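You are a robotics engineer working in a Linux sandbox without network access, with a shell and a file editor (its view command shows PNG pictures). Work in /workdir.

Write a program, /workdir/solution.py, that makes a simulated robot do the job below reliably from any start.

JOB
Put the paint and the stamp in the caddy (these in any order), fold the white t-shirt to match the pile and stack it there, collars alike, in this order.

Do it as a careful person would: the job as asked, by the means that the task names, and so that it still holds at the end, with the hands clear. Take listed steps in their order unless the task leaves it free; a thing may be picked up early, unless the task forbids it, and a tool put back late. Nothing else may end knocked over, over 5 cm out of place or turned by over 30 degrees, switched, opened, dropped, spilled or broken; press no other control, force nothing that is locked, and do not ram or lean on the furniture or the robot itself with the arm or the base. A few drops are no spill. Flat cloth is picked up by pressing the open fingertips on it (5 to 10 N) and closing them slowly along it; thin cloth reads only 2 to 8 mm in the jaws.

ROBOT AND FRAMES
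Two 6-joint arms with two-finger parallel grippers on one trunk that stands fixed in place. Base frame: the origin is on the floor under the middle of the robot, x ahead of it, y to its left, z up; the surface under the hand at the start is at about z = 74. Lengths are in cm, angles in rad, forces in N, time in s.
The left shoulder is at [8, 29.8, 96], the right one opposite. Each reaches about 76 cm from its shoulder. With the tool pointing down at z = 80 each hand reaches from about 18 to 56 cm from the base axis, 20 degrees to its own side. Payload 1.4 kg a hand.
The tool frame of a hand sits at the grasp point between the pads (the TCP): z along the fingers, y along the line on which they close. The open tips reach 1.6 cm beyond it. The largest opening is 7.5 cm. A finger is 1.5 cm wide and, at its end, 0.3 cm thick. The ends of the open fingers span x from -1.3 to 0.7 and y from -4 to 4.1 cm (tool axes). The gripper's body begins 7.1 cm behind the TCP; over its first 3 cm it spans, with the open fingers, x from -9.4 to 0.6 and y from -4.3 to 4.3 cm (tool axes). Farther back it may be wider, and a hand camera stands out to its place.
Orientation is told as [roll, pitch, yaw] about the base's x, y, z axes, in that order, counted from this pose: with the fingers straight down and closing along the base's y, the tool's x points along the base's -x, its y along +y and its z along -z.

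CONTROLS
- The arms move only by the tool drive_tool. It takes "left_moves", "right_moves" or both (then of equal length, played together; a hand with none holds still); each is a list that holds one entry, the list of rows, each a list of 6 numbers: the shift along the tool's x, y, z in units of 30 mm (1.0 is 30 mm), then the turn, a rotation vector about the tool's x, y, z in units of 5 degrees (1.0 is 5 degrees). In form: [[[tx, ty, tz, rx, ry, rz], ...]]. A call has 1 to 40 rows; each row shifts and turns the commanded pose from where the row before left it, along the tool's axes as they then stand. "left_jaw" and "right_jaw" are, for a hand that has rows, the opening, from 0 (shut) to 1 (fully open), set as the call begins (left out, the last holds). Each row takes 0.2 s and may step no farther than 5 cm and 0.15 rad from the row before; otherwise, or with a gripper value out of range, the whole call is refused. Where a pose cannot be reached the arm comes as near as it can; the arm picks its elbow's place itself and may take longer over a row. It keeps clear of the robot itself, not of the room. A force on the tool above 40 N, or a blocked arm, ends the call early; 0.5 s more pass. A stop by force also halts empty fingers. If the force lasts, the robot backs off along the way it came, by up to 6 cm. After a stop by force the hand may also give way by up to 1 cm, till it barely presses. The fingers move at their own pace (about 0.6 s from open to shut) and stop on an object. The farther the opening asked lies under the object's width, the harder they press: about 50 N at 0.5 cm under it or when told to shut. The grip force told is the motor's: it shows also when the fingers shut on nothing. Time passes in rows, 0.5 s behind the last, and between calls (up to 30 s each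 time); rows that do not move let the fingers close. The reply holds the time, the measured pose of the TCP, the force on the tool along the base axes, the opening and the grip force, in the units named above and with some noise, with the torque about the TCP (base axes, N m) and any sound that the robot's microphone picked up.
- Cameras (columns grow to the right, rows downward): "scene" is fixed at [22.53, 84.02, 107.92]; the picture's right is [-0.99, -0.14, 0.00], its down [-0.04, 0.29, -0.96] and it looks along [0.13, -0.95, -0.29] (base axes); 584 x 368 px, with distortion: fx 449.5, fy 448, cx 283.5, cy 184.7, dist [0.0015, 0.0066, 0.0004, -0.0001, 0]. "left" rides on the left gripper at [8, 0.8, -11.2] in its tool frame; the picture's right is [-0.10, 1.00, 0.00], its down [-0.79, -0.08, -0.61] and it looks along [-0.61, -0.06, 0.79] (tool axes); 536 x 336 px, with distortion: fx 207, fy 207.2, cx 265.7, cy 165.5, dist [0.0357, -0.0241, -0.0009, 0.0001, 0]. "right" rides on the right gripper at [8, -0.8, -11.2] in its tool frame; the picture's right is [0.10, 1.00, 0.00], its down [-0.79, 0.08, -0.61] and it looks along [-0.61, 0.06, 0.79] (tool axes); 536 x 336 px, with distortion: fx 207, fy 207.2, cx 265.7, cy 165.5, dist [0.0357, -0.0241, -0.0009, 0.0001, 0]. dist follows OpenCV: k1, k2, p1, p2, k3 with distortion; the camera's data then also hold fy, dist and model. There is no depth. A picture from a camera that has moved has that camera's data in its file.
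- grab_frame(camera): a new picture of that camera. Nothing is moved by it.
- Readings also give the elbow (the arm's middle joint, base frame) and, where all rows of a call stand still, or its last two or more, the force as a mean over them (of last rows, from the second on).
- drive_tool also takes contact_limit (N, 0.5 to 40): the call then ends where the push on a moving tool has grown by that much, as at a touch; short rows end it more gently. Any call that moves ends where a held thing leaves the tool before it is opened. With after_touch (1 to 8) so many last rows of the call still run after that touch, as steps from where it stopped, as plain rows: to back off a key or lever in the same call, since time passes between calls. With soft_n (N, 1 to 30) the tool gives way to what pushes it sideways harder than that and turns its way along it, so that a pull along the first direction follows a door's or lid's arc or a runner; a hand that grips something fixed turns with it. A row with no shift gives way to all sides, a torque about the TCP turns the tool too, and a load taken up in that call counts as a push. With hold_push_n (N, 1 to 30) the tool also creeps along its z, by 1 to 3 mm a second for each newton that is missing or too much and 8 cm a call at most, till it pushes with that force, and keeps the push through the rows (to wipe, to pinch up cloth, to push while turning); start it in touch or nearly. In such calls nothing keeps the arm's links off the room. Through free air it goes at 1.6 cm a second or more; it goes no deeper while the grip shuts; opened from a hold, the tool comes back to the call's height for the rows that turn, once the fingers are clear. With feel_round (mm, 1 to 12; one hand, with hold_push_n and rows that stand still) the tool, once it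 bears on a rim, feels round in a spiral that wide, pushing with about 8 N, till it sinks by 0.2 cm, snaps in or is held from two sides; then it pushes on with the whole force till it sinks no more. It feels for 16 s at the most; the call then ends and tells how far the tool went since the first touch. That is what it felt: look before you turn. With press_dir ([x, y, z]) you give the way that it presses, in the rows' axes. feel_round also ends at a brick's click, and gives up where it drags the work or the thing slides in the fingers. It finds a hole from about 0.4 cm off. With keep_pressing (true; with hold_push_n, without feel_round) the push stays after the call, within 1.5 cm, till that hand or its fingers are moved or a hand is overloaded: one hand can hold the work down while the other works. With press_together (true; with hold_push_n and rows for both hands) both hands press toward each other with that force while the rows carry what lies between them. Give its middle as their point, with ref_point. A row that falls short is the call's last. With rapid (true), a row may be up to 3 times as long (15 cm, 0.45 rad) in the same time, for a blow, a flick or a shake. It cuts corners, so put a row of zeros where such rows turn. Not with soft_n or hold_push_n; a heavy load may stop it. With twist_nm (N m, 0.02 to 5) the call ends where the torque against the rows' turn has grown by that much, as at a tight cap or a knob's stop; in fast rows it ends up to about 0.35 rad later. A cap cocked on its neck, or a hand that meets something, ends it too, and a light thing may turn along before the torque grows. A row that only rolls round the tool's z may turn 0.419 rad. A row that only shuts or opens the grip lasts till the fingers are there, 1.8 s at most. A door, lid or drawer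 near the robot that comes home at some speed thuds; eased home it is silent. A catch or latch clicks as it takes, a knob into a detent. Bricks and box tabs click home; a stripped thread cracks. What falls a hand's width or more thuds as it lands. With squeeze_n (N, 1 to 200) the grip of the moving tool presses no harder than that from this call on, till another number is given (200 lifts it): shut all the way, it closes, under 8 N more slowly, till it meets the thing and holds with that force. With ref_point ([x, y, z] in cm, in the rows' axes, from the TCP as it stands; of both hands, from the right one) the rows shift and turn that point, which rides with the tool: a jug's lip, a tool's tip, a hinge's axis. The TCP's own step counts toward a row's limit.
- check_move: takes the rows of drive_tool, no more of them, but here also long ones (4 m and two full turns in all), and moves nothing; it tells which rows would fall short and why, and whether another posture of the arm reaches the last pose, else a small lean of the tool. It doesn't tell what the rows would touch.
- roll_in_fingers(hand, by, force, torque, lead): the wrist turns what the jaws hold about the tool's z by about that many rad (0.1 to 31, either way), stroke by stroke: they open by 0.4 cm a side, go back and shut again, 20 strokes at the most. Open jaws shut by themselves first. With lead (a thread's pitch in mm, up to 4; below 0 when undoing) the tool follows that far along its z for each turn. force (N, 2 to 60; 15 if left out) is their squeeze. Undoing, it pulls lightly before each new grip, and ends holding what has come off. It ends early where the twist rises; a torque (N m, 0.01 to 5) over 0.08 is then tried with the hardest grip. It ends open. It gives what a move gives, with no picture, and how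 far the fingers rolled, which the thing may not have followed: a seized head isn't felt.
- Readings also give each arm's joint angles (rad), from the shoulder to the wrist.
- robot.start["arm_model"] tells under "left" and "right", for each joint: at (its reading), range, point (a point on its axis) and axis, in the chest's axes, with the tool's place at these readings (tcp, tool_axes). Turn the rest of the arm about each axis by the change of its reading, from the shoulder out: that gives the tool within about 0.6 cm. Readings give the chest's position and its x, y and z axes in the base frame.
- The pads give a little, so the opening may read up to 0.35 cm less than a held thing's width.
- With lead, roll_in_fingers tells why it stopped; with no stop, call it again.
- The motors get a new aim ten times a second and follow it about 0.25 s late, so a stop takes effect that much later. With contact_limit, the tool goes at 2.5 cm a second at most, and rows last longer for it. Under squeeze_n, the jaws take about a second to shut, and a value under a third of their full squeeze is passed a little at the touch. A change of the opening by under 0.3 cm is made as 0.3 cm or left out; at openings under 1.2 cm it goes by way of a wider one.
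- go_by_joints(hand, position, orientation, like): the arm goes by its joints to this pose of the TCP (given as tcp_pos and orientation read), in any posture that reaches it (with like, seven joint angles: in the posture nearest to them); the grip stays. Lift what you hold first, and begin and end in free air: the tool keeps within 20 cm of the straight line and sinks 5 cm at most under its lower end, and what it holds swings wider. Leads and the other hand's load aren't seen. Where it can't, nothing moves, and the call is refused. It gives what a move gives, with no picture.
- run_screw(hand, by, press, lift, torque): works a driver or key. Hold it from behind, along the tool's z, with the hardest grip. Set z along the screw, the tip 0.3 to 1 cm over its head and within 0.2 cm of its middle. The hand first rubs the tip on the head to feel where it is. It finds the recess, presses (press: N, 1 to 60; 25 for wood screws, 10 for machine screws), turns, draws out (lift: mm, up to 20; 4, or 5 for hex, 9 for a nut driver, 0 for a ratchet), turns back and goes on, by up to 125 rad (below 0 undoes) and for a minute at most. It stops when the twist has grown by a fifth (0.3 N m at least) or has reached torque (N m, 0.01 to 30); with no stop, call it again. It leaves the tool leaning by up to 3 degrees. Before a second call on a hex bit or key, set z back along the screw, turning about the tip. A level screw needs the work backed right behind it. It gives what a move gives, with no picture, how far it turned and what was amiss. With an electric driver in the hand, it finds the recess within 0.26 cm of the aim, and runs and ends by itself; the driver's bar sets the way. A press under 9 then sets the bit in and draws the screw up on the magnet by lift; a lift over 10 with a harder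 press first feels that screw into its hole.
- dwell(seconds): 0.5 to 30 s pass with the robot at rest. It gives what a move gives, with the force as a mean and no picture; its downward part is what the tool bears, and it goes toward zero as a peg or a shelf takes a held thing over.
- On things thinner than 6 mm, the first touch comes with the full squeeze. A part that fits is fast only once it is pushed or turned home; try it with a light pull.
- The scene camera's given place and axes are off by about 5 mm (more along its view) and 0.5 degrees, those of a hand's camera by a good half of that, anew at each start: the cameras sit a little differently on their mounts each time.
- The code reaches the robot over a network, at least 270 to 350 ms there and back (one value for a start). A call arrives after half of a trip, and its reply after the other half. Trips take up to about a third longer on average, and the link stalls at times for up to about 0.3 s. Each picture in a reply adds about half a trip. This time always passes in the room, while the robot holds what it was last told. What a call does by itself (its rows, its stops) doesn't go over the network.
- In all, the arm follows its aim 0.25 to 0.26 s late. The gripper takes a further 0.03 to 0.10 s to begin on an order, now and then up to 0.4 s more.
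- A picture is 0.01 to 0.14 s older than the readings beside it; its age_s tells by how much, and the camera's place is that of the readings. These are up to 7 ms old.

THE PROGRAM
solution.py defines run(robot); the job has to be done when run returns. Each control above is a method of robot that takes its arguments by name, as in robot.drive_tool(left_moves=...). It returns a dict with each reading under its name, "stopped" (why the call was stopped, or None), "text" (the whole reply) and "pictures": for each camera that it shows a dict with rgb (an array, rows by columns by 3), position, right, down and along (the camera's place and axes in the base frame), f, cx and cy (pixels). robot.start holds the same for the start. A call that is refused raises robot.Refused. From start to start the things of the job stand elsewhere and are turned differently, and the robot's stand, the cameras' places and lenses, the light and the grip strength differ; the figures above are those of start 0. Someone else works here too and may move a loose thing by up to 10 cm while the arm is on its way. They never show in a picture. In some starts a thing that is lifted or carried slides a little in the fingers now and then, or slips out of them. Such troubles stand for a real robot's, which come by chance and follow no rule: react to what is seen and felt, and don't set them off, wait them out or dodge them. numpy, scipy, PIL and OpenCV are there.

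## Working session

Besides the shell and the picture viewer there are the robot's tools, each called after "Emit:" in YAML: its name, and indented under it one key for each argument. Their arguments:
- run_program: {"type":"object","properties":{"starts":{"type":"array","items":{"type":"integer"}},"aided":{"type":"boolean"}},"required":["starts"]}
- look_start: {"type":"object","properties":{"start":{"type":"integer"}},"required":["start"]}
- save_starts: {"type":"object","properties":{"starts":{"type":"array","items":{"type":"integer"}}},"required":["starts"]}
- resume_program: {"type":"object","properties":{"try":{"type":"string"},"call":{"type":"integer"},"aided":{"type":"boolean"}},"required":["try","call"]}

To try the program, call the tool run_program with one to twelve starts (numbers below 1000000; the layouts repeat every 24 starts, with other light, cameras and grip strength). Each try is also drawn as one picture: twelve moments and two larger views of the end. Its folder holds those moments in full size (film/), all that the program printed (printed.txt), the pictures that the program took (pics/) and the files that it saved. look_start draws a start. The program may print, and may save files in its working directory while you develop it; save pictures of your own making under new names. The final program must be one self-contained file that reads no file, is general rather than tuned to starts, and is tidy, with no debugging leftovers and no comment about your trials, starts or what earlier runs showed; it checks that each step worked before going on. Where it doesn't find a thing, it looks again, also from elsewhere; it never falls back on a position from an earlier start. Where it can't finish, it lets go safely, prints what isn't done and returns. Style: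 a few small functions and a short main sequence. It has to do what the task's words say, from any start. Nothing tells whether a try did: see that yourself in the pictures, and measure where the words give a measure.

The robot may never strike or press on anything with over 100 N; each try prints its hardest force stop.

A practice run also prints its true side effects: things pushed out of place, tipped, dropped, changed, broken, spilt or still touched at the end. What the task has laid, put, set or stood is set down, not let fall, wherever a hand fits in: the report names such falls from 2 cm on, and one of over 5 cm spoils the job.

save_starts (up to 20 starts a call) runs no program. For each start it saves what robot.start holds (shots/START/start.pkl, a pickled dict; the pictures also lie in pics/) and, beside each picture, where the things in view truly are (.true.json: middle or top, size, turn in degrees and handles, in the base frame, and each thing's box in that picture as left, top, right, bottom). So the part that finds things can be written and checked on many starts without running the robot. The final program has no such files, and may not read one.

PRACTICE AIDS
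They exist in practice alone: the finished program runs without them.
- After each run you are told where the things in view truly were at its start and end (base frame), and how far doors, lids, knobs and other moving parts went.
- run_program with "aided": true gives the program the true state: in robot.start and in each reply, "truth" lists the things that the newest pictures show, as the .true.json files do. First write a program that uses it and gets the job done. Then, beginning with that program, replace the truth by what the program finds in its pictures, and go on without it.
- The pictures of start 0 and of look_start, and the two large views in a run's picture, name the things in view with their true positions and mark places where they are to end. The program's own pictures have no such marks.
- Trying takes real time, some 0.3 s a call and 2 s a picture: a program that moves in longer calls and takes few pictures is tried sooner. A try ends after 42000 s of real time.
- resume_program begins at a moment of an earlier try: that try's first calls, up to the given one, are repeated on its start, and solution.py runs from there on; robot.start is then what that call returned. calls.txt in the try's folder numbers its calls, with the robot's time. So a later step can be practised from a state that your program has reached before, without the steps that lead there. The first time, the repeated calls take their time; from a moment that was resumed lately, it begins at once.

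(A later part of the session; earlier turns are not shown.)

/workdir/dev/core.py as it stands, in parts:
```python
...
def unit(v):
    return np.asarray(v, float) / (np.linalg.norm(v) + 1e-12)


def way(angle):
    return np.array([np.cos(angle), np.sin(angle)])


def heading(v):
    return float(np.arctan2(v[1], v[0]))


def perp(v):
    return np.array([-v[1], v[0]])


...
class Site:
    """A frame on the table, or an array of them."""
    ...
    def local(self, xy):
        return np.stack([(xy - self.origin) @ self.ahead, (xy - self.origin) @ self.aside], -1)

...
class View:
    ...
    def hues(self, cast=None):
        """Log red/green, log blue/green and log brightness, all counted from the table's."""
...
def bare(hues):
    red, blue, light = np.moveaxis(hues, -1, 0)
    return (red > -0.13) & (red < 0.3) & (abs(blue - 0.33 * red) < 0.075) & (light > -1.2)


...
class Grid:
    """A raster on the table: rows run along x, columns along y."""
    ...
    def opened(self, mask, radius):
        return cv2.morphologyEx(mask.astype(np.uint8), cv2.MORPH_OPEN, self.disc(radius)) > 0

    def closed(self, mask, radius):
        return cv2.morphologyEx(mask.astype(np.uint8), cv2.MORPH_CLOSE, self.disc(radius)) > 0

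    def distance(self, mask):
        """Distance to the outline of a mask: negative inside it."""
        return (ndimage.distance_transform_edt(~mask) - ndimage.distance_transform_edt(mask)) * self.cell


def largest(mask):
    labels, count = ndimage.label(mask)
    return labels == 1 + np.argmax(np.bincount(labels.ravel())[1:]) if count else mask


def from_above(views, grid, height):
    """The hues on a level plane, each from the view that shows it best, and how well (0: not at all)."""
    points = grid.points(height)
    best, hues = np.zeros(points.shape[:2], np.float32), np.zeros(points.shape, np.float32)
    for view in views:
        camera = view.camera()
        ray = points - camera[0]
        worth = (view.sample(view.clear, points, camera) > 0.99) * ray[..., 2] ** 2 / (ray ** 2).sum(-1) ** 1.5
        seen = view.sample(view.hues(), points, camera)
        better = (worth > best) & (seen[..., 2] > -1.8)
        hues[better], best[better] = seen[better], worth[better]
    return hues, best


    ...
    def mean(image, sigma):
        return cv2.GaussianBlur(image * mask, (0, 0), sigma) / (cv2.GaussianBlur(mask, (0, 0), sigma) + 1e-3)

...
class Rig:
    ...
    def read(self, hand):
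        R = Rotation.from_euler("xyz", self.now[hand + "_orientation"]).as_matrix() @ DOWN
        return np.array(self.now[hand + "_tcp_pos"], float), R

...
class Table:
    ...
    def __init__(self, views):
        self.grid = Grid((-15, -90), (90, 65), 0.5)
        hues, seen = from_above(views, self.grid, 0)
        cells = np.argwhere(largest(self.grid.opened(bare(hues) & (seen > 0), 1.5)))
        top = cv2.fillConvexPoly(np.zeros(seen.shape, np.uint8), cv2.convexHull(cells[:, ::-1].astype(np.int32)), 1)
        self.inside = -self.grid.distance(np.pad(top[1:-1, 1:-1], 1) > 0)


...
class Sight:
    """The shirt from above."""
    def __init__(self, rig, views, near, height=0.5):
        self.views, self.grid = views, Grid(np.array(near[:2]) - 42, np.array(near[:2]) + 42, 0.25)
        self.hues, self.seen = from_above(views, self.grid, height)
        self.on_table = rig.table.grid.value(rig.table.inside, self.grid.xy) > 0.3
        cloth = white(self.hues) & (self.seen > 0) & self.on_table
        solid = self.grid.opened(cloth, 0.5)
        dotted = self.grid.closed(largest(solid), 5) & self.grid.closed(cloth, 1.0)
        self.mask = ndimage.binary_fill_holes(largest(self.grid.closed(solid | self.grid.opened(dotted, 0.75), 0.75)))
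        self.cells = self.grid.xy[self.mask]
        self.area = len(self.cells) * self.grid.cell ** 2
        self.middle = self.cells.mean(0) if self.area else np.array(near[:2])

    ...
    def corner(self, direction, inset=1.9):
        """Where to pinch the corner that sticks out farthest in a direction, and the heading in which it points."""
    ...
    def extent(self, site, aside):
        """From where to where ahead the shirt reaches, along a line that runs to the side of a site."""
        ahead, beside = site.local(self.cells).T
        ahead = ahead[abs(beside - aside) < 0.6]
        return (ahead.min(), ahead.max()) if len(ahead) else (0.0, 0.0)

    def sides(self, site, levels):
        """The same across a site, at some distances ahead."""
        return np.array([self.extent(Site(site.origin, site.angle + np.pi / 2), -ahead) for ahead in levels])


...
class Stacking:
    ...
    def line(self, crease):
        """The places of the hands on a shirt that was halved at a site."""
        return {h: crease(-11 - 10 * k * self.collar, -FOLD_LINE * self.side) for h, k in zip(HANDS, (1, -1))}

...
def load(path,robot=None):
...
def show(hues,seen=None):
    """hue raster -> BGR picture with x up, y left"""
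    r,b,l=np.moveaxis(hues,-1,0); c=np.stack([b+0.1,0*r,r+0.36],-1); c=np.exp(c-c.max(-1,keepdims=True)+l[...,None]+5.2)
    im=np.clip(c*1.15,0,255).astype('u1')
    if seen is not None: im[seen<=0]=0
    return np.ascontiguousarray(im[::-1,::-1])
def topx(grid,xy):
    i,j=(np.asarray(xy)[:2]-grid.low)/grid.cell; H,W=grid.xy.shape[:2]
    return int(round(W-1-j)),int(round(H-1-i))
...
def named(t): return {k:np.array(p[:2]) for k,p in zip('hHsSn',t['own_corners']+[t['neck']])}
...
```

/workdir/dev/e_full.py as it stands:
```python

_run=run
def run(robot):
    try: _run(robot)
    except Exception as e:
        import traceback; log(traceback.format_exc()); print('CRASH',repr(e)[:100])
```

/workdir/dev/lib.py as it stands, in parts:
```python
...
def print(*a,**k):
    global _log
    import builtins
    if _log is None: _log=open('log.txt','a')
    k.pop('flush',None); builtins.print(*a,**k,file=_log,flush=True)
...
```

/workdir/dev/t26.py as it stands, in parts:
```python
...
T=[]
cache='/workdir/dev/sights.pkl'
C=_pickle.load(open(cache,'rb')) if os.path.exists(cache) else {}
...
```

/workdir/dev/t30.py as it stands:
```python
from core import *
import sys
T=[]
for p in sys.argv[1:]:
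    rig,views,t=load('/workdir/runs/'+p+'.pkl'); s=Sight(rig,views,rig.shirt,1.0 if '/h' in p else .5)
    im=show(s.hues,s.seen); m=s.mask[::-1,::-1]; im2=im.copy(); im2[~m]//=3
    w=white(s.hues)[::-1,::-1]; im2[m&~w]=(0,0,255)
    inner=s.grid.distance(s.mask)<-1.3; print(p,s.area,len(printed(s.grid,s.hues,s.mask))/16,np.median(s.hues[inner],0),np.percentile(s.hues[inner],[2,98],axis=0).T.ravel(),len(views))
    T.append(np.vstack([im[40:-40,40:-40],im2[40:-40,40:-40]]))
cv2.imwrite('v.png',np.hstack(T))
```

View /workdir/dev/v.png

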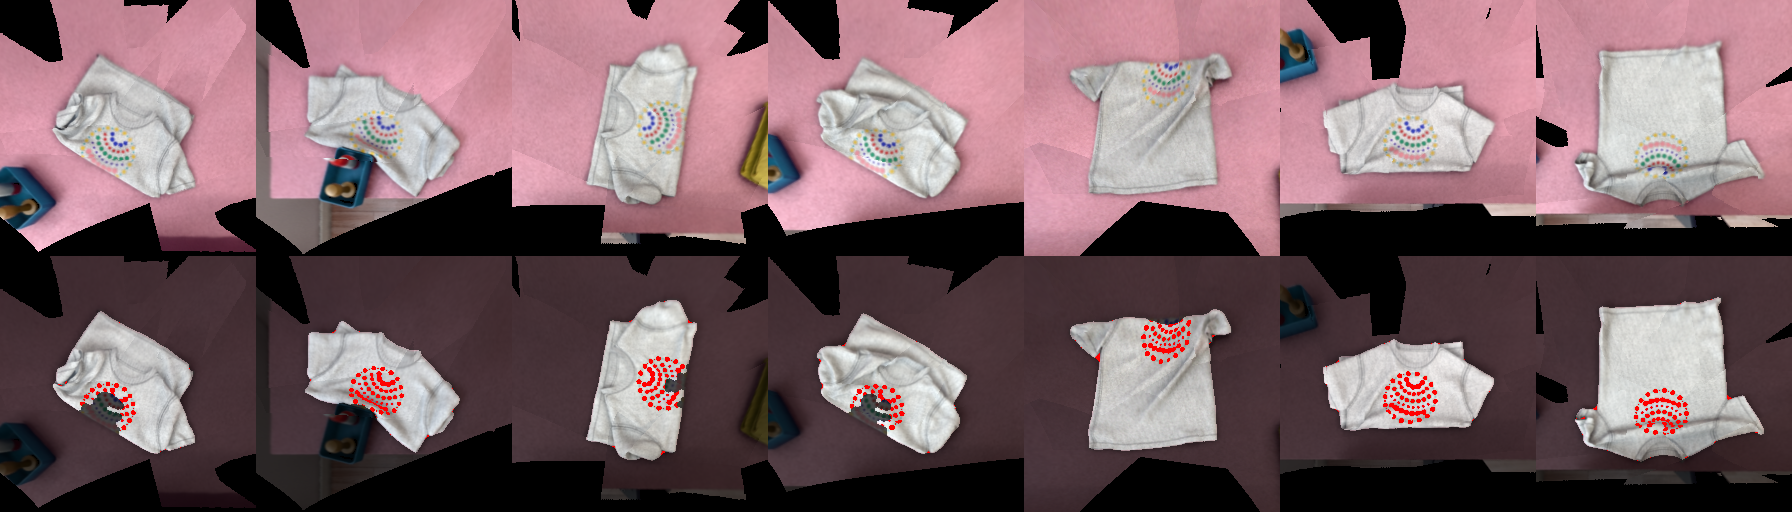

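```bash
cd /workdir/dev; python3 - <<'E'
s=open('p8_shirt.py').read()
s=s.replace("""        solid = self.grid.opened(cloth, 0.5)
        dotted = self.grid.closed(largest(solid), 5) & self.grid.closed(cloth, 1.0)
        self.mask = ndimage.binary_fill_holes(largest(self.grid.closed(solid | self.grid.opened(dotted, 0.75), 0.75)))
""","""        plain = largest(self.grid.closed(self.grid.opened(cloth, 0.5), 0.75))
        dotted = self.grid.opened(self.grid.closed(cloth & convex(plain), 1.25), 1.0)
        self.mask = ndimage.binary_fill_holes(largest(plain | dotted))
""")
open('p8_shirt.py','w').write(s)
s=open('p2_vision.py').read()
s=s.replace('''def from_above(''','''def convex(mask):
    corners = [cv2.convexHull(np.argwhere(mask)[:, ::-1].astype(np.int32))] if mask.any() else []
    return cv2.fillPoly(np.zeros(mask.shape, np.uint8), corners, 1) > 0


def from_above(''')
open('p2_vision.py','w').write(s)
s=open('p5_things.py').read()
s=s.replace('''        cells = np.argwhere(largest(self.grid.opened(bare(hues) & (seen > 0), 1.5)))
        top = cv2.fillConvexPoly(np.zeros(seen.shape, np.uint8), cv2.convexHull(cells[:, ::-1].astype(np.int32)), 1)
        self.inside = -self.grid.distance(np.pad(top[1:-1, 1:-1], 1) > 0)''','''        top = convex(largest(self.grid.opened(bare(hues) & (seen > 0), 1.5)))
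        self.inside = -self.grid.distance(np.pad(top[1:-1, 1:-1], 1))''')
open('p5_things.py','w').write(s)
E
./build.sh e_full.py; python3 -c "
from core import *
print(convex(np.zeros((5,5),bool)).sum())"; python3 t30.py 035_start48/h210 035_start49/h450 035_start60/h265 035_start60/h375 035_start58/o191 035_start57/h344 035_start60/o244
```

```text
0
035_start48/h210 780.25 30.0625 [-0.36 -0.1  -0.05] [-0.49 -0.21 -0.3  -0.01 -0.42  0.09] 4
035_start49/h450 715.875 32.875 [-0.37 -0.09 -0.04] [-0.49 -0.15 -0.32  0.01 -0.4   0.08] 3
035_start60/h265 779.9375 35.125 [-0.36 -0.12 -0.02] [-0.48 -0.12 -0.31 -0.02 -0.34  0.1 ] 5
035_start60/h375 808.375 28.6875 [-0.37 -0.11 -0.03] [-0.48 -0.21 -0.28 -0.03 -0.42  0.15] 3
035_start58/o191 1026.25 27.25 [-0.35 -0.11 -0.07] [-0.41 -0.21 -0.24 -0.07 -0.38  0.03] 7
035_start57/h344 753.3125 39.8125 [-0.35 -0.1   0.01] [-0.49 -0.08 -0.36 -0.01 -0.26  0.13] 4
035_start60/o244 1289.8125 32.9375 [-0.37 -0.11  0.01] [-0.42 -0.24 -0.23 -0.08 -0.47  0.09] 7
```

View /workdir/dev/v.png

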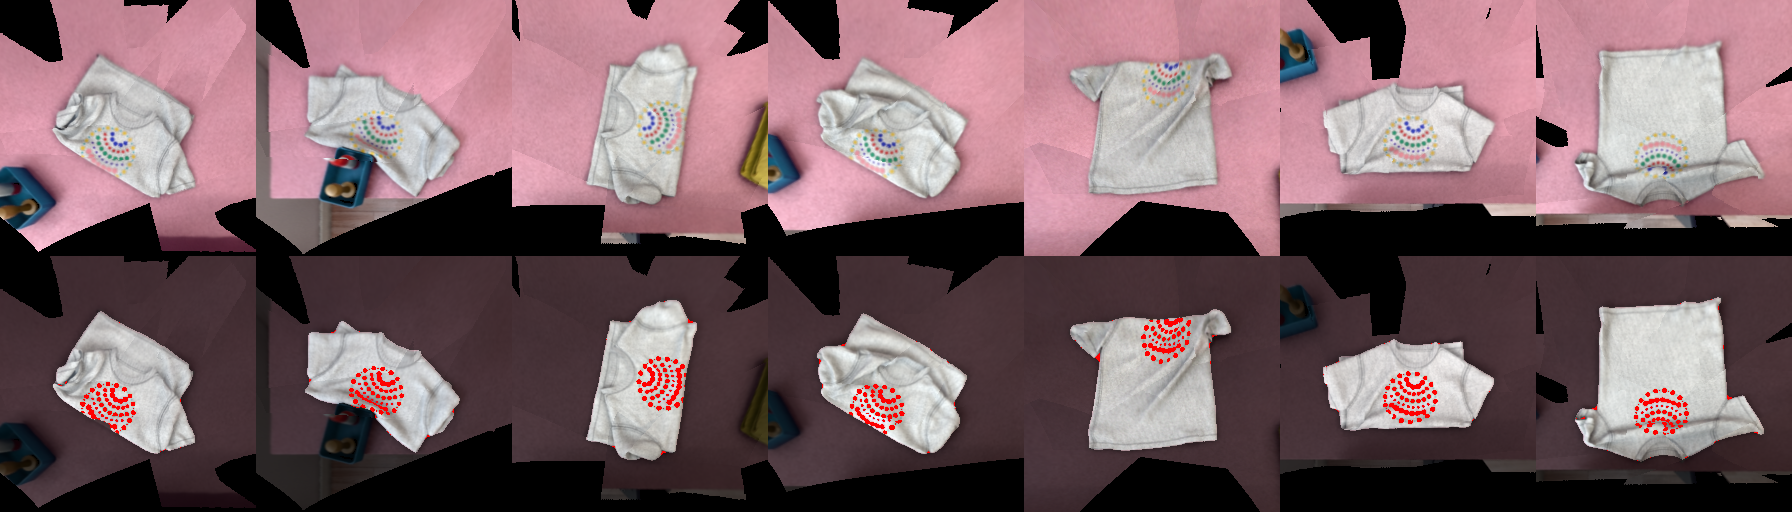

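```bash
cd /workdir/dev; cat > t31.py <<'E'
from core import *
import glob,re,os,sys
from multiprocessing import Pool
def one(f):
    try:
        rig,views,t=load(f); s=Sight(rig,views,rig.shirt)
        return f,(s.grid.low,s.hues.astype('f2'),s.seen>0,s.mask,t)
    except Exception as e: return f,None
fs=sorted(sum([glob.glob('/workdir/runs/'+g) for g in sys.argv[1:]],[]))
C=_pickle.load(open('sights.pkl','rb')) if os.path.exists('sights.pkl') else {}
with Pool(2) as p: C.update({f:v for f,v in p.map(one,[f for f in fs if f not in C]) if v})
_pickle.dump(C,open('sights.pkl','wb')); print(len(C))
E
rm sights.pkl; time python3 t31.py '03[125]_start*/o*.pkl' '02[6-9]_start*/o*.pkl'
```

```text
Traceback (most recent call last):
  File "/workdir/dev/t31.py", line 12, in <module>
    _pickle.dump(C,open('sights.pkl','wb')); print(len(C))
    ^^^^^^^
NameError: name '_pickle' is not defined. Did you forget to import '_pickle'?

real	0m17.623s
user	0m31.781s
sys	0m1.730s
```

```bash
cd /workdir/dev; sed -i 's/import glob,re,os,sys/import glob,re,os,sys,pickle as _pickle/' t31.py; python3 t31.py '03[125]_start*/o*.pkl' '02[6-9]_start*/o*.pkl'
cat > sl.py <<'E'
from core import *
import re,pickle
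C=pickle.load(open('/workdir/dev/sights.pkl','rb'))
def sights(pat=''):
    for f in sorted(C,key=lambda f:(f.split('/')[3],int(re.findall(r'\d+',f.split('/')[-1])[0]))):
        if not re.search(pat,f): continue
        low,hues,seen,mask,t=C[f]
        s=Sight.__new__(Sight); s.grid=Grid(low,low+84,0.25); s.grid.xy=s.grid.xy[:mask.shape[0],:mask.shape[1]]; s.hues=hues.astype('f4'); s.mask=mask; s.seen=seen; s.cells=s.grid.xy[mask]; s.area=len(s.cells)/16
        if s.area<600: continue
        s.middle=s.cells.mean(0); yield f.split('/')[3][1:4]+f.split('start')[1][:-4],s,(named(t) if t else {})
def tile(name,s,N,corners=(),out=None,lab='',lines=()):
    g=s.grid; im=show(s.hues,s.seen)
    for k,p in N.items(): cv2.putText(im,k,np.array(topx(g,p))+[-3,3],0,.5,(255,0,0))
    for xy,yaw in corners or ():
        cv2.line(im,topx(g,xy+1.75*perp(way(yaw))),topx(g,xy-1.75*perp(way(yaw))),(0,0,255),3)
    if corners: m=(corners[0][0]+corners[1][0])/2; cv2.line(im,topx(g,m),topx(g,m+5*out),(0,160,0),2)
    for a,b in lines: cv2.line(im,topx(g,a),topx(g,b),(0,0,0),1)
    c=topx(g,s.middle); im=np.pad(im,((130,130),(130,130),(0,0)))[c[1]+10:c[1]+250,c[0]:c[0]+260].copy()
    cv2.putText(im,name,(3,16),0,.6,(255,255,255),2); cv2.putText(im,lab,(3,234),0,.65,(0,255,255),2); return im
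def montage(T,n,scale=.6):
    T=T+[0*T[0]]*(-len(T)%n)
    cv2.imwrite('/workdir/dev/v.png',cv2.resize(np.vstack([np.hstack(T[i:i+n]) for i in range(0,len(T),n)]),None,fx=scale,fy=scale,interpolation=cv2.INTER_AREA))
def which(N,xy): return ''.join(k for k,p in N.items() if np.linalg.norm(p-xy)<5.5) or '-'
E
cat > t32.py <<'E'
from sl import *
def body_frames(sight):
    hull, levels = sight.hull(), np.arange(7, 20, 2.0); out=[]
    for site in [Site((a + b) / 2, heading(perp(b - a))) for a, b in zip(hull, np.roll(hull, -1, 0)) if np.linalg.norm(b - a) > 16]:
        for _ in range(3):
            site = Site(site(np.median([sight.extent(site, b)[0] for b in range(-9, 10, 3)]), 0), site.angle)
            slope, offset = np.polyfit(levels, sight.sides(site, levels).mean(1), 1)
            site = Site(site(0, offset), site.angle + np.arctan(slope))
        widths, sleeves = np.diff(sight.sides(site, levels)), np.abs(sight.sides(site, range(22, 44))).max(0)
        hems, tops = np.transpose([sight.extent(site, b) for b in (-8, -4, 0, 4, 8)])
        out.append((np.abs(widths - 31).max(), sleeves.min(), np.ptp(hems), tops.min(), site))
    return out
for name,s,N in sights():
    B=body_frames(s); b=min(B,key=lambda b:max(b[0]/2.8,b[2]/2.5,(30-b[3])/2)) if B else None
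    ok=b and N and np.cos(heading(N['n']/2+N['s']/4+N['S']/4-(N['h']+N['H'])/2)-b[4].angle)>0.85 and np.linalg.norm(N['h']-N['H'])>22
    hull=s.hull(); a,c=max(zip(hull,np.roll(hull,-1,0)),key=lambda p:np.linalg.norm(p[1]-p[0])); base=Site((a+c)/2,heading(perp(c-a)))
    tops=[s.corner(unit(base.ahead+k*0.6*base.aside)) for k in(1,-1)]; ends=[s.corner(unit(k*base.aside+.25*base.ahead)) for k in(1,-1)]
    L=base.local(s.cells)
    print(f'{name:14s} A{s.area:5.0f}',b and np.round(b[:4],1),'HEM' if ok else '   ',f'| base {np.linalg.norm(c-a):.0f} {np.ptp(L[:,1]):.0f} h {L[:,0].max():.0f} tops {np.linalg.norm(tops[0][0]-tops[1][0]):.0f}',*[which(N,t[0]) for t in tops],'ends',*[which(N,t[0]) for t in ends])
E
python3 t32.py
```

```text
172
32_26/o152     A  706 [12.2  8.6  6.4 26.7] HEM | base 39 47 h 23 tops 30 H s ends h s
32_26/o184     A  915 [ 9.  10.5  3.6 36.4] HEM | base 46 48 h 26 tops 33 H s ends h s
32_26/o217     A  636 [15.7  6.8  2.8 18.8]     | base 42 48 h 21 tops 18 H n ends h s
32_26/o250     A  924 [ 6.2 11.6  4.8 31.4] HEM | base 50 51 h 28 tops 20 S n ends h s
32_26/o277     A 1052 [ 1.2 15.9  0.3 31. ]     | base 32 47 h 32 tops 41 S s ends S s
32_30/o175     A  768 [12.   7.7  2.1 21.9]     | base 40 43 h 29 tops 2 s s ends n hH
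32_30/o218     A  793 [13.1 14.3 11.6 29.8]     | base 46 46 h 26 tops 30 h Sn ends H Sn
32_30/o253     A  827 [ 8.3 10.2  7.  29. ]     | base 39 46 h 26 tops 29 s Sn ends H Sn
32_30/o289     A  856 [11.5  7.1  0.4 21.1]     | base 46 46 h 27 tops 9 s - ends H Sn
32_30/o319     A  884 [13.8  8.8  0.5 22.1]     | base 44 46 h 28 tops 13 s - ends H S
32_30/o348     A  806 [ 9.4  9.7 10.9 28.9] HEM | base 49 49 h 25 tops 21 hs n ends H S
32_30/o377     A  794 [ 9.5  9.8 10.8 27.4] HEM | base 48 49 h 24 tops 21 hs n ends H S
32_30/o406     A  800 [ 9.9  9.8 11.9 26.9] HEM | base 46 48 h 25 tops 31 hs S ends H S
32_30/o434     A  783 [10.9  9.5  8.1 29.5] HEM | base 47 48 h 24 tops 23 hs Sn ends H Sn
32_30/o463     A  794 [ 9.8  9.8  8.5 29.8] HEM | base 48 49 h 24 tops 30 hs Sn ends H Sn
32_30/o476     A  797 [ 9.9  9.6  8.9 30.3] HEM | base 48 49 h 25 tops 22 hs n ends H Sn
32_30/o491     A  787 [10.5  9.7  9.5 32. ] HEM | base 48 49 h 24 tops 30 hs Sn ends H Sn
32_30/o520     A  811 [ 9.4  9.6 11.4 27.4] HEM | base 46 49 h 24 tops 29 hs Sn ends H Sn
32_30/o548     A  801 [11.   9.1  6.6 26.7] HEM | base 44 48 h 26 tops 31 hs Sn ends H Sn
32_30/o576     A  840 [ 9.7  9.8  7.5 32.6] HEM | base 39 47 h 25 tops 31 h S ends H Sn
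32_35/o390     A  810 [16.1 18.   7.4 32. ]     | base 43 48 h 28 tops 26 S sn ends h sn
32_35/o439     A 1003 [ 4.  13.3  4.5 30.6]     | base 50 50 h 32 tops 20 S n ends h s
32_35/o466     A 1074 [ 1.3 16.2  1.6 30.4]     | base 32 46 h 33 tops 27 H h ends s h
32_35/o492     A 1048 [ 0.4 23.8  1.7 30.4] HEM | base 31 44 h 44 tops 1 S S ends h s
32_35/o516     A 1027 [ 0.5 15.1  0.5 30.7]     | base 47 49 h 31 tops 25 H h ends s S
32_38/o174     A 1009 [ 7.9 10.5  1.5 33.2]     | base 43 44 h 32 tops 32 H s ends H n
32_38/o224     A  937 [ 6.5 12.8  4.9 26. ] HEM | base 50 50 h 29 tops 20 s n ends H S
32_38/o255     A  893 [ 7.4 11.1  6.5 26.6] HEM | base 50 53 h 28 tops 20 n s ends S H
32_38/o290     A  864 [ 7.9 11.1  6.9 26.2] HEM | base 50 52 h 26 tops 20 n s ends S H
32_38/o323     A  833 [ 7.9 11.4  4.2 27.7] HEM | base 47 48 h 26 tops 20 n s ends S H
32_38/o353     A  744 [10.7  9.6  4.2 24.1] HEM | base 47 47 h 23 tops 20 n s ends S H
32_38/o383     A  747 [10.5  9.5  8.  23.8] HEM | base 45 46 h 24 tops 20 n s ends S H
32_38/o427     A  788 [10.4  9.6 10.  23.6] HEM | base 44 50 h 23 tops 20 n s ends S H
32_38/o464     A  886 [ 7.2 11.3  8.3 25.7] HEM | base 49 52 h 27 tops 20 n s ends S H
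32_38/o489     A  992 [ 5.5 12.8  4.8 28.1] HEM | base 45 51 h 31 tops 20 s n ends H S
32_38/o516     A 1091 [ 0.3 24.1  0.9 31.5] HEM | base 48 49 h 31 tops 26 H h ends s S
32_38/o539     A 1148 [ 1.1 24.   0.5 33.7] HEM | base 31 48 h 36 tops 41 s S ends s S
32_38/o565     A 1130 [ 0.8 21.   1.3 32.6] HEM | base 32 45 h 34 tops 40 S s ends S s
32_38/o602     A 1130 [ 0.6 23.7  0.3 34. ] HEM | base 32 41 h 45 tops 27 H s ends H n
32_38/o625     A 1141 [ 0.8 22.6  0.3 32.9] HEM | base 44 47 h 32 tops 28 H h ends s S
32_39/o178     A  815 [11.6  5.9  2.5 20.4]     | base 45 47 h 28 tops 4 S S ends h sn
32_39/o227     A 1088 [ 3.  13.5  6.7 32.9] HEM | base 49 51 h 33 tops 20 S n ends h s
32_39/o252     A 1103 [ 0.7 24.2  1.  31.6] HEM | base 49 49 h 33 tops 27 H h ends s S
32_44/o172     A  719 [10.   8.5  8.2 23.4] HEM | base 37 45 h 27 tops 6 - HS ends - h
32_44/o234     A  922 [ 6.4 12.1  8.  27.1] HEM | base 49 49 h 27 tops 19 n S ends s h
32_44/o264     A  906 [ 6.7 11.8  5.8 27.5] HEM | base 45 48 h 29 tops 20 n S ends s h
32_44/o284     A  652 [13.5  8.1  5.7 22.7] HEM | base 48 51 h 24 tops 20 S n ends h s
32_44/o316     A  765 [11.   9.   8.2 23.7] HEM | base 44 51 h 28 tops 18 - S ends s h
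32_44/o349     A  957 [ 5.5 12.1  5.4 28.3] HEM | base 46 50 h 29 tops 20 n S ends s h
32_44/o369     A  792 [ 9.9 10.   5.  24.8]     | base 50 53 h 26 tops 20 S n ends h s
32_44/o402     A  989 [ 5.5 12.4  5.4 28.5] HEM | base 43 51 h 32 tops 20 n S ends s h
32_44/o437     A  983 [ 5.7 12.1  6.6 29.6] HEM | base 49 51 h 31 tops 21 n S ends s h
32_44/o470     A  988 [ 5.5 12.8  5.3 31.7] HEM | base 42 51 h 32 tops 20 n S ends s h
32_44/o500     A  798 [ 9.5 10.   8.5 26.9] HEM | base 44 48 h 26 tops 20 n S ends - h
32_44/o569     A 1066 [ 0.3 19.5  1.6 31.4] HEM | base 31 43 h 34 tops 33 S s ends S s
32_44/o591     A  955 [ 0.9 15.9  2.  28.1]     | base 31 47 h 31 tops 42 s S ends s S
32_44/o623     A  913 [ 5.5 19.6  4.6 26.8]     | base 43 43 h 32 tops 20 s - ends H S
32_46/o169     A  827 [ 9.1 10.6  9.2 28.4]     | base 38 49 h 26 tops 21 n HS ends s h
32_46/o193     A  929 [ 5.9 11.9  5.6 27.5] HEM | base 41 49 h 30 tops 20 n S ends s h
32_46/o215     A  804 [ 8.2 10.7  3.7 25. ] HEM | base 38 49 h 29 tops 21 S n ends h s
32_46/o246     A  692 [16.1 13.  15.5 27.4]     | base 47 51 h 22 tops 20 HS - ends h s
32_46/o278     A  748 [10.7  9.3  9.5 27.6] HEM | base 47 49 h 25 tops 20 HS - ends h s
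32_46/o312     A  801 [ 9.7 10.   7.5 27.1] HEM | base 44 48 h 27 tops 20 HS n ends h s
32_46/o337     A 1054 [ 1.3 15.9  1.  31.3]     | base 39 40 h 33 tops 28 h H ends h H
32_46/o359     A 1112 [ 0.4 18.3  0.9 32.3] HEM | base 31 42 h 36 tops 35 S - ends S s
35_48/o172     A 1062 [ 0.2 24.8  0.1 30.6] HEM | base 38 50 h 32 tops 26 h H ends S s
35_48/o192     A 1190 [ 1.3 18.6  0.1 38.3]     | base 34 41 h 37 tops 26 h S ends h -
35_48/o224     A  802 [ 6.5 12.1  0.9 29.6]     | base 28 39 h 25 tops 25 h H ends h s
35_48/o261     A  984 [ 4.7 12.8  7.1 27.5] HEM | base 52 52 h 30 tops 20 n S ends s h
35_48/o286     A 1162 [ 0.5 23.3  0.3 33.1] HEM | base 48 48 h 34 tops 27 h H ends h s
35_48/o310     A 1294 [ 0.4 19.1  0.2 39.7] HEM | base 34 43 h 39 tops 30 s H ends n H
35_49/o193     A 1038 [ 3.6 13.1  5.3 29.8] HEM | base 49 50 h 32 tops 20 S n ends h s
35_49/o217     A 1049 [ 3.5 13.6  6.  32. ] HEM | base 47 47 h 33 tops 20 S n ends h -
35_49/o241     A 1058 [ 3.1 13.7  6.3 32.2]     | base 47 47 h 33 tops 20 S n ends h -
35_49/o280     A 1025 [ 4.1 12.8  6.2 29.5] HEM | base 49 50 h 32 tops 20 S n ends h s
35_49/o305     A 1055 [ 3.8 13.3  6.3 32.4] HEM | base 51 51 h 32 tops 20 S n ends h s
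35_49/o330     A 1108 [ 0.  23.2  1.5 32.3] HEM | base 47 47 h 32 tops 28 H h ends s S
35_49/o358     A  713 [12.7 10.7  3.2 30.2]     | base 30 41 h 23 tops 31 h Hs ends S Hs
35_49/o371     A  714 [11.5  8.2  1.7 25.7]     | base 31 41 h 23 tops 31 h Hs ends S Hs
35_49/o407     A  949 [ 5.8 12.   5.6 28.5] HEM | base 49 51 h 30 tops 20 S n ends h s
35_49/o432     A 1102 [ 0.7 23.6  0.8 31.4] HEM | base 46 48 h 34 tops 28 H h ends H S
35_52/o210     A  806 [ 9.2  9.6  9.  36.8] HEM | base 48 48 h 21 tops 28 S h ends S H
35_52/o231     A 1292 [ 4.9 20.9  6.9 40.1]     | base 35 41 h 44 tops 1 s s ends H n
35_52/o255     A 1119 [ 0.5 19.2  0.6 33.2] HEM | base 32 37 h 40 tops 30 S h ends - h
35_52/o281     A 1296 [ 0.7 22.1  0.4 38.5] HEM | base 32 42 h 43 tops 28 h S ends h n
35_53/o156     A  724 [11.5 10.8  7.7 33.5]     | base 37 42 h 22 tops 26 s H ends n h
35_53/o180     A  718 [11.8  9.5  8.1 33.6]     | base 35 42 h 22 tops 26 s H ends n h
35_53/o211     A  764 [11.3  9.3  4.8 32.9] HEM | base 38 41 h 27 tops 25 H s ends h s
35_53/o232     A 1278 [ 3.2 21.8  0.5 39. ] HEM | base 29 44 h 42 tops 7 - S ends n h
35_53/o255     A 1244 [ 1.3 17.7  0.8 39.6] HEM | base 29 45 h 35 tops 29 S h ends n h
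35_53/o303     A  977 [ 4.5 13.   3.8 31.2]     | base 38 49 h 31 tops 20 s n ends H S
35_53/o328     A 1288 [ 0.6 22.1  2.1 36.9] HEM | base 35 42 h 45 tops 31 S h ends n h
35_55/o240     A  722 [12.1  8.1  4.9 23.5] HEM | base 41 43 h 25 tops 24 s H ends n h
35_55/o261     A 1256 [ 1.5 18.5  0.9 37.1] HEM | base 34 41 h 38 tops 31 h S ends h -
35_55/o286     A 1263 [ 0.9 16.6  0.7 39.2] HEM | base 34 43 h 37 tops 32 h S ends h n
35_55/o315     A  752 [12.7 10.7  5.3 30.5]     | base 45 45 h 23 tops 19 hs Sn ends H -
35_55/o337     A 1063 [ 7.8 15.1  0.6 38.4] HEM | base 41 52 h 33 tops 32 s H ends - H
35_55/o363     A  986 [ 6.2 11.4  0.5 27.7]     | base 33 44 h 29 tops 36 h n ends h n
35_55/o395     A 1003 [ 5.1 12.4  4.6 32.5]     | base 45 51 h 30 tops 29 S n ends h s
35_56/o178     A  846 [ 9.9  9.5  9.3 28.4] HEM | base 42 48 h 26 tops 31 hs Sn ends H Sn
35_56/o202     A 1306 [ 1.4 19.6  0.3 37.9] HEM | base 35 43 h 39 tops 33 - H ends n H
35_56/o273     A  946 [ 6.1 12.1  7.3 28.5] HEM | base 48 49 h 29 tops 20 n s ends S H
35_56/o298     A 1126 [ 0.9 24.1  1.2 31.9] HEM | base 47 49 h 33 tops 27 H h ends s S
35_57/o201     A  899 [ 9.3 10.5  1.4 39.1] HEM | base 40 42 h 26 tops 33 h S ends - S
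35_57/o227     A 1242 [ 0.8 21.1  0.5 36.1] HEM | base 35 39 h 43 tops 31 h S ends h n
35_57/o300     A 1049 [ 2.3 14.2  7.8 30. ]     | base 41 49 h 32 tops 19 n s ends S H
35_57/o326     A 1104 [ 0.4 22.7  1.  32.4] HEM | base 46 46 h 34 tops 27 H h ends s h
35_58/o167     A  843 [ 7.5 11.   6.2 25.4] HEM | base 47 48 h 27 tops 19 S n ends h s
35_58/o191     A 1026 [ 2.1 16.4  0.4 28.4]     | base 38 40 h 32 tops 28 H h ends H h
35_58/o215     A 1164 [ 1.5 21.2  2.7 34.9]     | base 35 38 h 43 tops 0 s s ends n H
35_58/o251     A  973 [ 4.7 12.4  4.8 27.5] HEM | base 45 50 h 29 tops 19 n s ends S H
35_58/o274     A 1152 [ 0.5 22.3  2.  33.4] HEM | base 38 46 h 36 tops 27 H h ends s h
35_58/o302     A  709 [14.   7.7  1.7 22.5]     | base 31 41 h 23 tops 31 hS H ends hS s
35_58/o348     A  882 [ 6.3 11.7  3.7 31.3] HEM | base 46 47 h 26 tops 19 S n ends S s
35_58/o369     A  865 [ 7.2 11.8  4.2 28.3] HEM | base 47 47 h 25 tops 29 S n ends S s
35_58/o388     A  848 [ 7.8 11.2  6.6 30.7] HEM | base 47 48 h 25 tops 20 S n ends h s
35_58/o434     A  914 [ 5.9 12.2  5.  31. ] HEM | base 47 48 h 27 tops 20 S n ends h s
35_58/o455     A  908 [ 6.1 11.9  4.  31.4] HEM | base 48 48 h 26 tops 21 S n ends S s
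35_58/o476     A  878 [ 7.7 11.2  4.1 30.9] HEM | base 48 48 h 24 tops 28 S n ends h s
35_58/o509     A  894 [ 6.8 11.5  4.4 31.3]     | base 45 47 h 29 tops 20 S n ends h s
35_60/o220     A  977 [ 4.9 12.3  5.1 28.2]     | base 42 48 h 32 tops 20 S - ends h s
35_60/o244     A 1290 [ 1.  21.9  0.9 37.1] HEM | base 35 43 h 44 tops 31 s H ends n H
35_60/o281     A  799 [ 9.6 11.2  7.8 35.9]     | base 31 42 h 22 tops 28 h H ends S s
35_60/o315     A  933 [ 5.7 12.   4.5 28.8] HEM | base 47 52 h 31 tops 20 - S ends s h
35_60/o337     A 1165 [ 0.6 25.   1.6 32.3] HEM | base 51 51 h 33 tops 27 h H ends S s
35_60/o359     A 1286 [ 1.  23.2  1.3 38.5] HEM | base 32 44 h 44 tops 0 S S ends h n
35_61/o170     A  853 [11.5  9.3  4.9 37.6] HEM | base 46 48 h 23 tops 30 h S ends H S
35_61/o191     A  845 [11.6  9.5  4.9 38.6]     | base 47 47 h 23 tops 31 h S ends H S
35_61/o212     A  843 [11.7 10.9  2.3 38.1]     | base 47 48 h 22 tops 32 h S ends H -
35_61/o258     A  787 [ 9.9  9.1  7.7 28. ] HEM | base 48 49 h 25 tops 21 hs n ends H S
35_61/o285     A 1064 [ 0.7 23.3  0.5 31.5] HEM | base 48 48 h 32 tops 28 h H ends h s
35_61/o310     A 1296 [ 0.4 17.7  0.6 40. ] HEM | base 35 43 h 38 tops 32 h S ends h n
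35_61/o474     A  986 [ 5.  12.3  7.5 27.8] HEM | base 52 52 h 30 tops 20 n s ends S H
35_61/o499     A 1169 [ 0.4 24.3  0.5 33.9] HEM | base 34 41 h 47 tops 0 S S ends h n
35_65/o178     A  821 [10.7 10.3  9.3 39.8] HEM | base 47 48 h 22 tops 30 H s ends h s
35_65/o201     A  853 [10.1 10.3  6.1 40. ] HEM | base 48 49 h 24 tops 31 H s ends h s
35_65/o220     A  830 [10.4  9.6  6.  39.5] HEM | base 48 49 h 23 tops 31 H s ends h s
35_65/o281     A  925 [ 6.8 11.6  5.5 26.4] HEM | base 48 51 h 29 tops 20 S n ends h s
35_65/o302     A 1121 [ 1.  19.1  0.7 32.8] HEM | base 42 43 h 34 tops 29 H h ends H h
35_65/o484     A  902 [ 9.7  9.7  3.8 30.1] HEM | base 40 46 h 29 tops 32 h S ends - S
35_65/o508     A 1297 [ 4.1 21.   5.3 37.9] HEM | base 31 43 h 44 tops 10 - s ends n H
35_65/o531     A 1186 [ 0.8 17.1  1.4 35.3] HEM | base 34 44 h 38 tops 33 - H ends n H
35_65/o595     A  970 [ 4.3 12.2  6.9 25.7]     | base 44 45 h 33 tops 18 - S ends - -
35_65/o619     A 1035 [ 3.2 13.1  7.4 26.9]     | base 40 46 h 35 tops 19 - S ends - h
35_65/o643     A 1007 [ 3.9 12.8  6.9 26.9]     | base 46 47 h 32 tops 19 - S ends s h
```

```bash
cd /workdir/runs; cat 035_start51/printed.txt | cut -c1-300 | head; grep -vE "look_at|survey" 035_start51/log.txt | sed -E 's/ w=[0-9]+ / /' | cut -c1-210 | head -50
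```

```text
Not done (stow): the paint and the stamp are not both in the caddy
Not done: the shirt is not folded
#62 t=111.4 done/stow/put_in_caddy/pick_up/travel | l [ 29.69  34.12 100.03] F[1.4, -0.3, 1.3] o7.5 g0.1 | r [ 36.5  -11.06  86.93] F[0.6, 1.1, -0.1] o7.5 g0.1
#64 t=113.5 done/stow/put_in_caddy/grip | r [ 36.49 -11.06  86.93] F[0.4, 0.9, -0.1] o7.5 g0.2
#65 t=114.5 done/stow/put_in_caddy/move | r [ 36.36 -11.1   87.24] F[-0.3, -1.0, -1.2] o7.5 g0.1
#80 t=143.8 done/stow/put_in_caddy/pick_up/travel | l [42.17 -0.87 87.31] F[0.4, -0.9, 1.0] o7.5 g0.0 | r [ 25.75 -43.81 100.08] F[1.9, -0.9, 1.6] o7.5 g0.0
#82 t=146.6 done/stow/put_in_caddy/pick_up/move | l [42.27 -0.5  76.28] F[2.6, -1.1, 0.0] o6.2 g0.1
#83 t=151.8 done/stow/put_in_caddy/pick_up/grip | l [42.42 -0.52 76.28] F[0.2, -0.3, 0.9] o1.47 g12.4
#84 t=153.5 done/stow/put_in_caddy/grip | l [42.25 -0.44 76.12] F[0.7, -0.3, 0.4] o3.08 g0.0
#85 t=155.4 done/stow/put_in_caddy/move | l [42.24 -0.2  86.85] F[-0.1, 0.4, -0.7] o3.08 g0.1
#94 t=174.1 done/stow/put_in_caddy/pick_up/travel | l [41.87 -0.49 87.37] F[-1.2, 1.4, -0.2] o7.46 g0.1 | r [ 25.8  -43.81 100.  ] F[1.5, -1.5, 0.3] o7.5 g0.1
#96 t=177.0 done/stow/put_in_caddy/pick_up/move | l [41.66 -0.2  76.48] F[-2.6, 1.0, 2.2] o6.25 g0.1
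#97 t=182.2 done/stow/put_in_caddy/pick_up/grip | l [41.77 -0.31 76.45] F[-1.2, 0.6, 0.8] o1.41 g14.3
#98 t=183.9 done/stow/put_in_caddy/grip | l [41.75 -0.27 76.42] F[0.3, -0.5, 0.3] o3.01 g0.1
#99 t=185.8 done/stow/put_in_caddy/move | l [41.71 -0.09 86.98] F[-1.9, -0.4, -1.5] o3.01 g0.1
#108 t=204.6 done/stow/put_in_caddy/pick_up/travel | l [41.19 -0.45 87.27] F[3.8, -1.6, -0.5] o7.5 g0.0 | r [ 25.93 -43.69 100.01] F[0.1, -0.6, -0.6] o7.5 g0.1
#110 t=207.4 done/stow/put_in_caddy/pick_up/move | l [41.22 -0.07 76.35] F[-2.8, 0.3, 2.3] o6.2 g0.1
#111 t=212.7 done/stow/put_in_caddy/pick_up/grip | l [41.31 -0.16 76.3 ] F[-0.8, 0.3, 0.3] o1.45 g12.7
#112 t=214.4 done/stow/put_in_caddy/grip | l [41.3  -0.17 76.29] F[0.2, -0.9, 0.3] o3.06 g0.0
#113 t=216.2 done/stow/put_in_caddy/move | l [41.2   0.01 86.92] F[-0.2, -0.4, -2.4] o3.06 g0.0
#122 t=234.4 done/stow/put_in_caddy/pick_up/travel | l [41.25 -0.2  87.48] F[0.9, 0.1, 1.4] o7.5 g0.0 | r [ 25.8  -43.91  99.9 ] F[3.2, -2.1, 0.6] o7.5 g0.1
#124 t=237.3 done/stow/put_in_caddy/pick_up/move | l [41.09  0.12 76.31] F[-0.8, 0.0, 2.0] o6.2 g0.1
#125 t=242.6 done/stow/put_in_caddy/pick_up/grip | l [41.19  0.03 76.29] F[-1.5, -0.2, 0.6] o1.43 g13.9
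#126 t=244.2 done/stow/put_in_caddy/grip | l [41.17  0.06 76.27] F[-0.9, 0.9, 0.9] o3.04 g0.2
#127 t=246.1 done/stow/put_in_caddy/move | l [41.1   0.21 86.86] F[-1.1, 0.0, -0.8] o3.04 g0.1
#136 t=263.3 done/stow/put_in_caddy/pick_up/travel | l [40.53 -0.14 87.72] F[0.1, -0.4, 2.1] o7.48 g0.1 | r [ 25.68 -43.9   99.77] F[2.1, -0.7, 0.6] o7.5 g0.0
#138 t=266.1 done/stow/put_in_caddy/pick_up/move | l [40.45  0.3  76.52] F[0.4, -0.3, 0.5] o6.18 g0.1
#139 t=271.4 done/stow/put_in_caddy/pick_up/grip | l [40.44  0.2  76.45] F[-1.6, 0.5, 0.3] o1.41 g15.3
#140 t=273.1 done/stow/put_in_caddy/grip | l [40.46  0.26 76.44] F[0.1, 1.1, 1.4] o3.01 g0.0
#141 t=275.0 done/stow/put_in_caddy/move | l [40.34  0.27 86.89] F[0.0, -0.8, -1.0] o3.01 g0.0
#150 t=292.2 done/stow/put_in_caddy/pick_up/travel | l [39.9   0.08 87.35] F[-0.2, -0.3, 0.9] o7.46 g0.1 | r [ 25.85 -43.82 100.08] F[2.4, -0.7, 1.6] o7.5 g0.0
#152 t=295.1 done/stow/put_in_caddy/pick_up/move | l [39.88  0.32 76.45] F[-0.8, 0.5, 0.1] o6.16 g0.0
#153 t=300.3 done/stow/put_in_caddy/pick_up/grip | l [40.02  0.25 76.4 ] F[-1.3, 0.4, 0.3] o1.41 g13.5
#154 t=302.0 done/stow/put_in_caddy/grip | l [40.03  0.28 76.38] F[-0.5, -0.5, 0.5] o3.01 g0.1
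#155 t=303.9 done/stow/put_in_caddy/move | l [39.81  0.25 87.1 ] F[0.5, -0.2, -2.2] o3.01 g0.1
#164 t=321.0 done/stow/put_in_caddy/pick_up/travel | l [39.49  0.06 87.53] F[-0.1, 0.6, 1.6] o7.46 g0.2 | r [ 25.78 -43.79 100.07] F[-1.7, 0.1, -1.3] o7.5 g0.1
#166 t=323.1 done/stow/put_in_caddy/grip | l [39.53  0.1  87.55] F[-0.4, -0.2, 1.2] o7.46 g0.1
#167 t=324.1 done/stow/put_in_caddy/move | l [39.53  0.09 87.54] F[0.5, 0.2, 1.2] o7.46 g0.2
#176 t=341.2 done/stow/put_in_caddy/pick_up/travel | l [39.46 -0.01 87.45] F[-0.2, 0.5, 0.5] o7.46 g0.3 | r [ 25.91 -43.84  99.99] F[1.6, -0.8, 0.8] o7.5 g0.0
#178 t=344.1 done/stow/put_in_caddy/pick_up/move | l [39.18  0.11 76.31] F[-0.5, 0.5, 1.8] o6.16 g0.1
#179 t=345.1 stow/put_in_caddy/pick_up/settle/move | l [39.51  0.59 76.09] F[-2.0, 1.3, 1.3] o6.16 g0.0
#180 t=350.4 done/stow/put_in_caddy/pick_up/grip | l [39.66  0.38 76.24] F[-0.5, 0.7, 0.9] o1.43 g12.4
#181 t=352.1 done/stow/put_in_caddy/grip | l [39.57  0.52 76.17] F[-0.5, 0.8, 0.8] o3.04 g0.0
#182 t=353.9 done/stow/put_in_caddy/move | l [39.43  0.86 86.93] F[1.7, -1.8, -1.9] o3.04 g0.0
#191 t=371.2 done/stow/put_in_caddy/pick_up/travel | l [39.29  0.36 87.28] F[0.4, 0.4, 1.6] o7.48 g0.0 | r [ 25.81 -43.65 100.04] F[0.2, 0.0, 0.0] o7.5 g0.0
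#193 t=374.1 done/stow/put_in_caddy/pick_up/move | l [39.16  0.68 76.35] F[-0.8, -0.4, 2.6] o6.18 g0.1
#194 t=379.4 done/stow/put_in_caddy/pick_up/grip | l [39.2   0.64 76.25] F[-0.6, 0.0, 1.4] o1.43 g12.6
#195 t=381.0 done/stow/put_in_caddy/grip | l [39.22  0.66 76.25] F[-0.9, 0.7, -0.4] o3.01 g0.1
#196 t=382.9 done/stow/put_in_caddy/move | l [39.11  0.94 86.87] F[-3.9, 2.7, 0.5] o3.01 g0.0
#205 t=397.6 done/put_down/let_go/grip | l [29.57 34.24 99.98] F[-0.4, -0.4, -0.2] o3.48 g0.1
#206 t=399.2 done/put_down/let_go/move | l [ 29.48  34.16 107.81] F[3.3, 0.2, 1.9] o3.48 g0.1
#207 t=400.5 done/put_down/travel | l [ 29.59  33.95 100.59] F[-2.6, 0.3, -0.8] o3.48 g0.0
```

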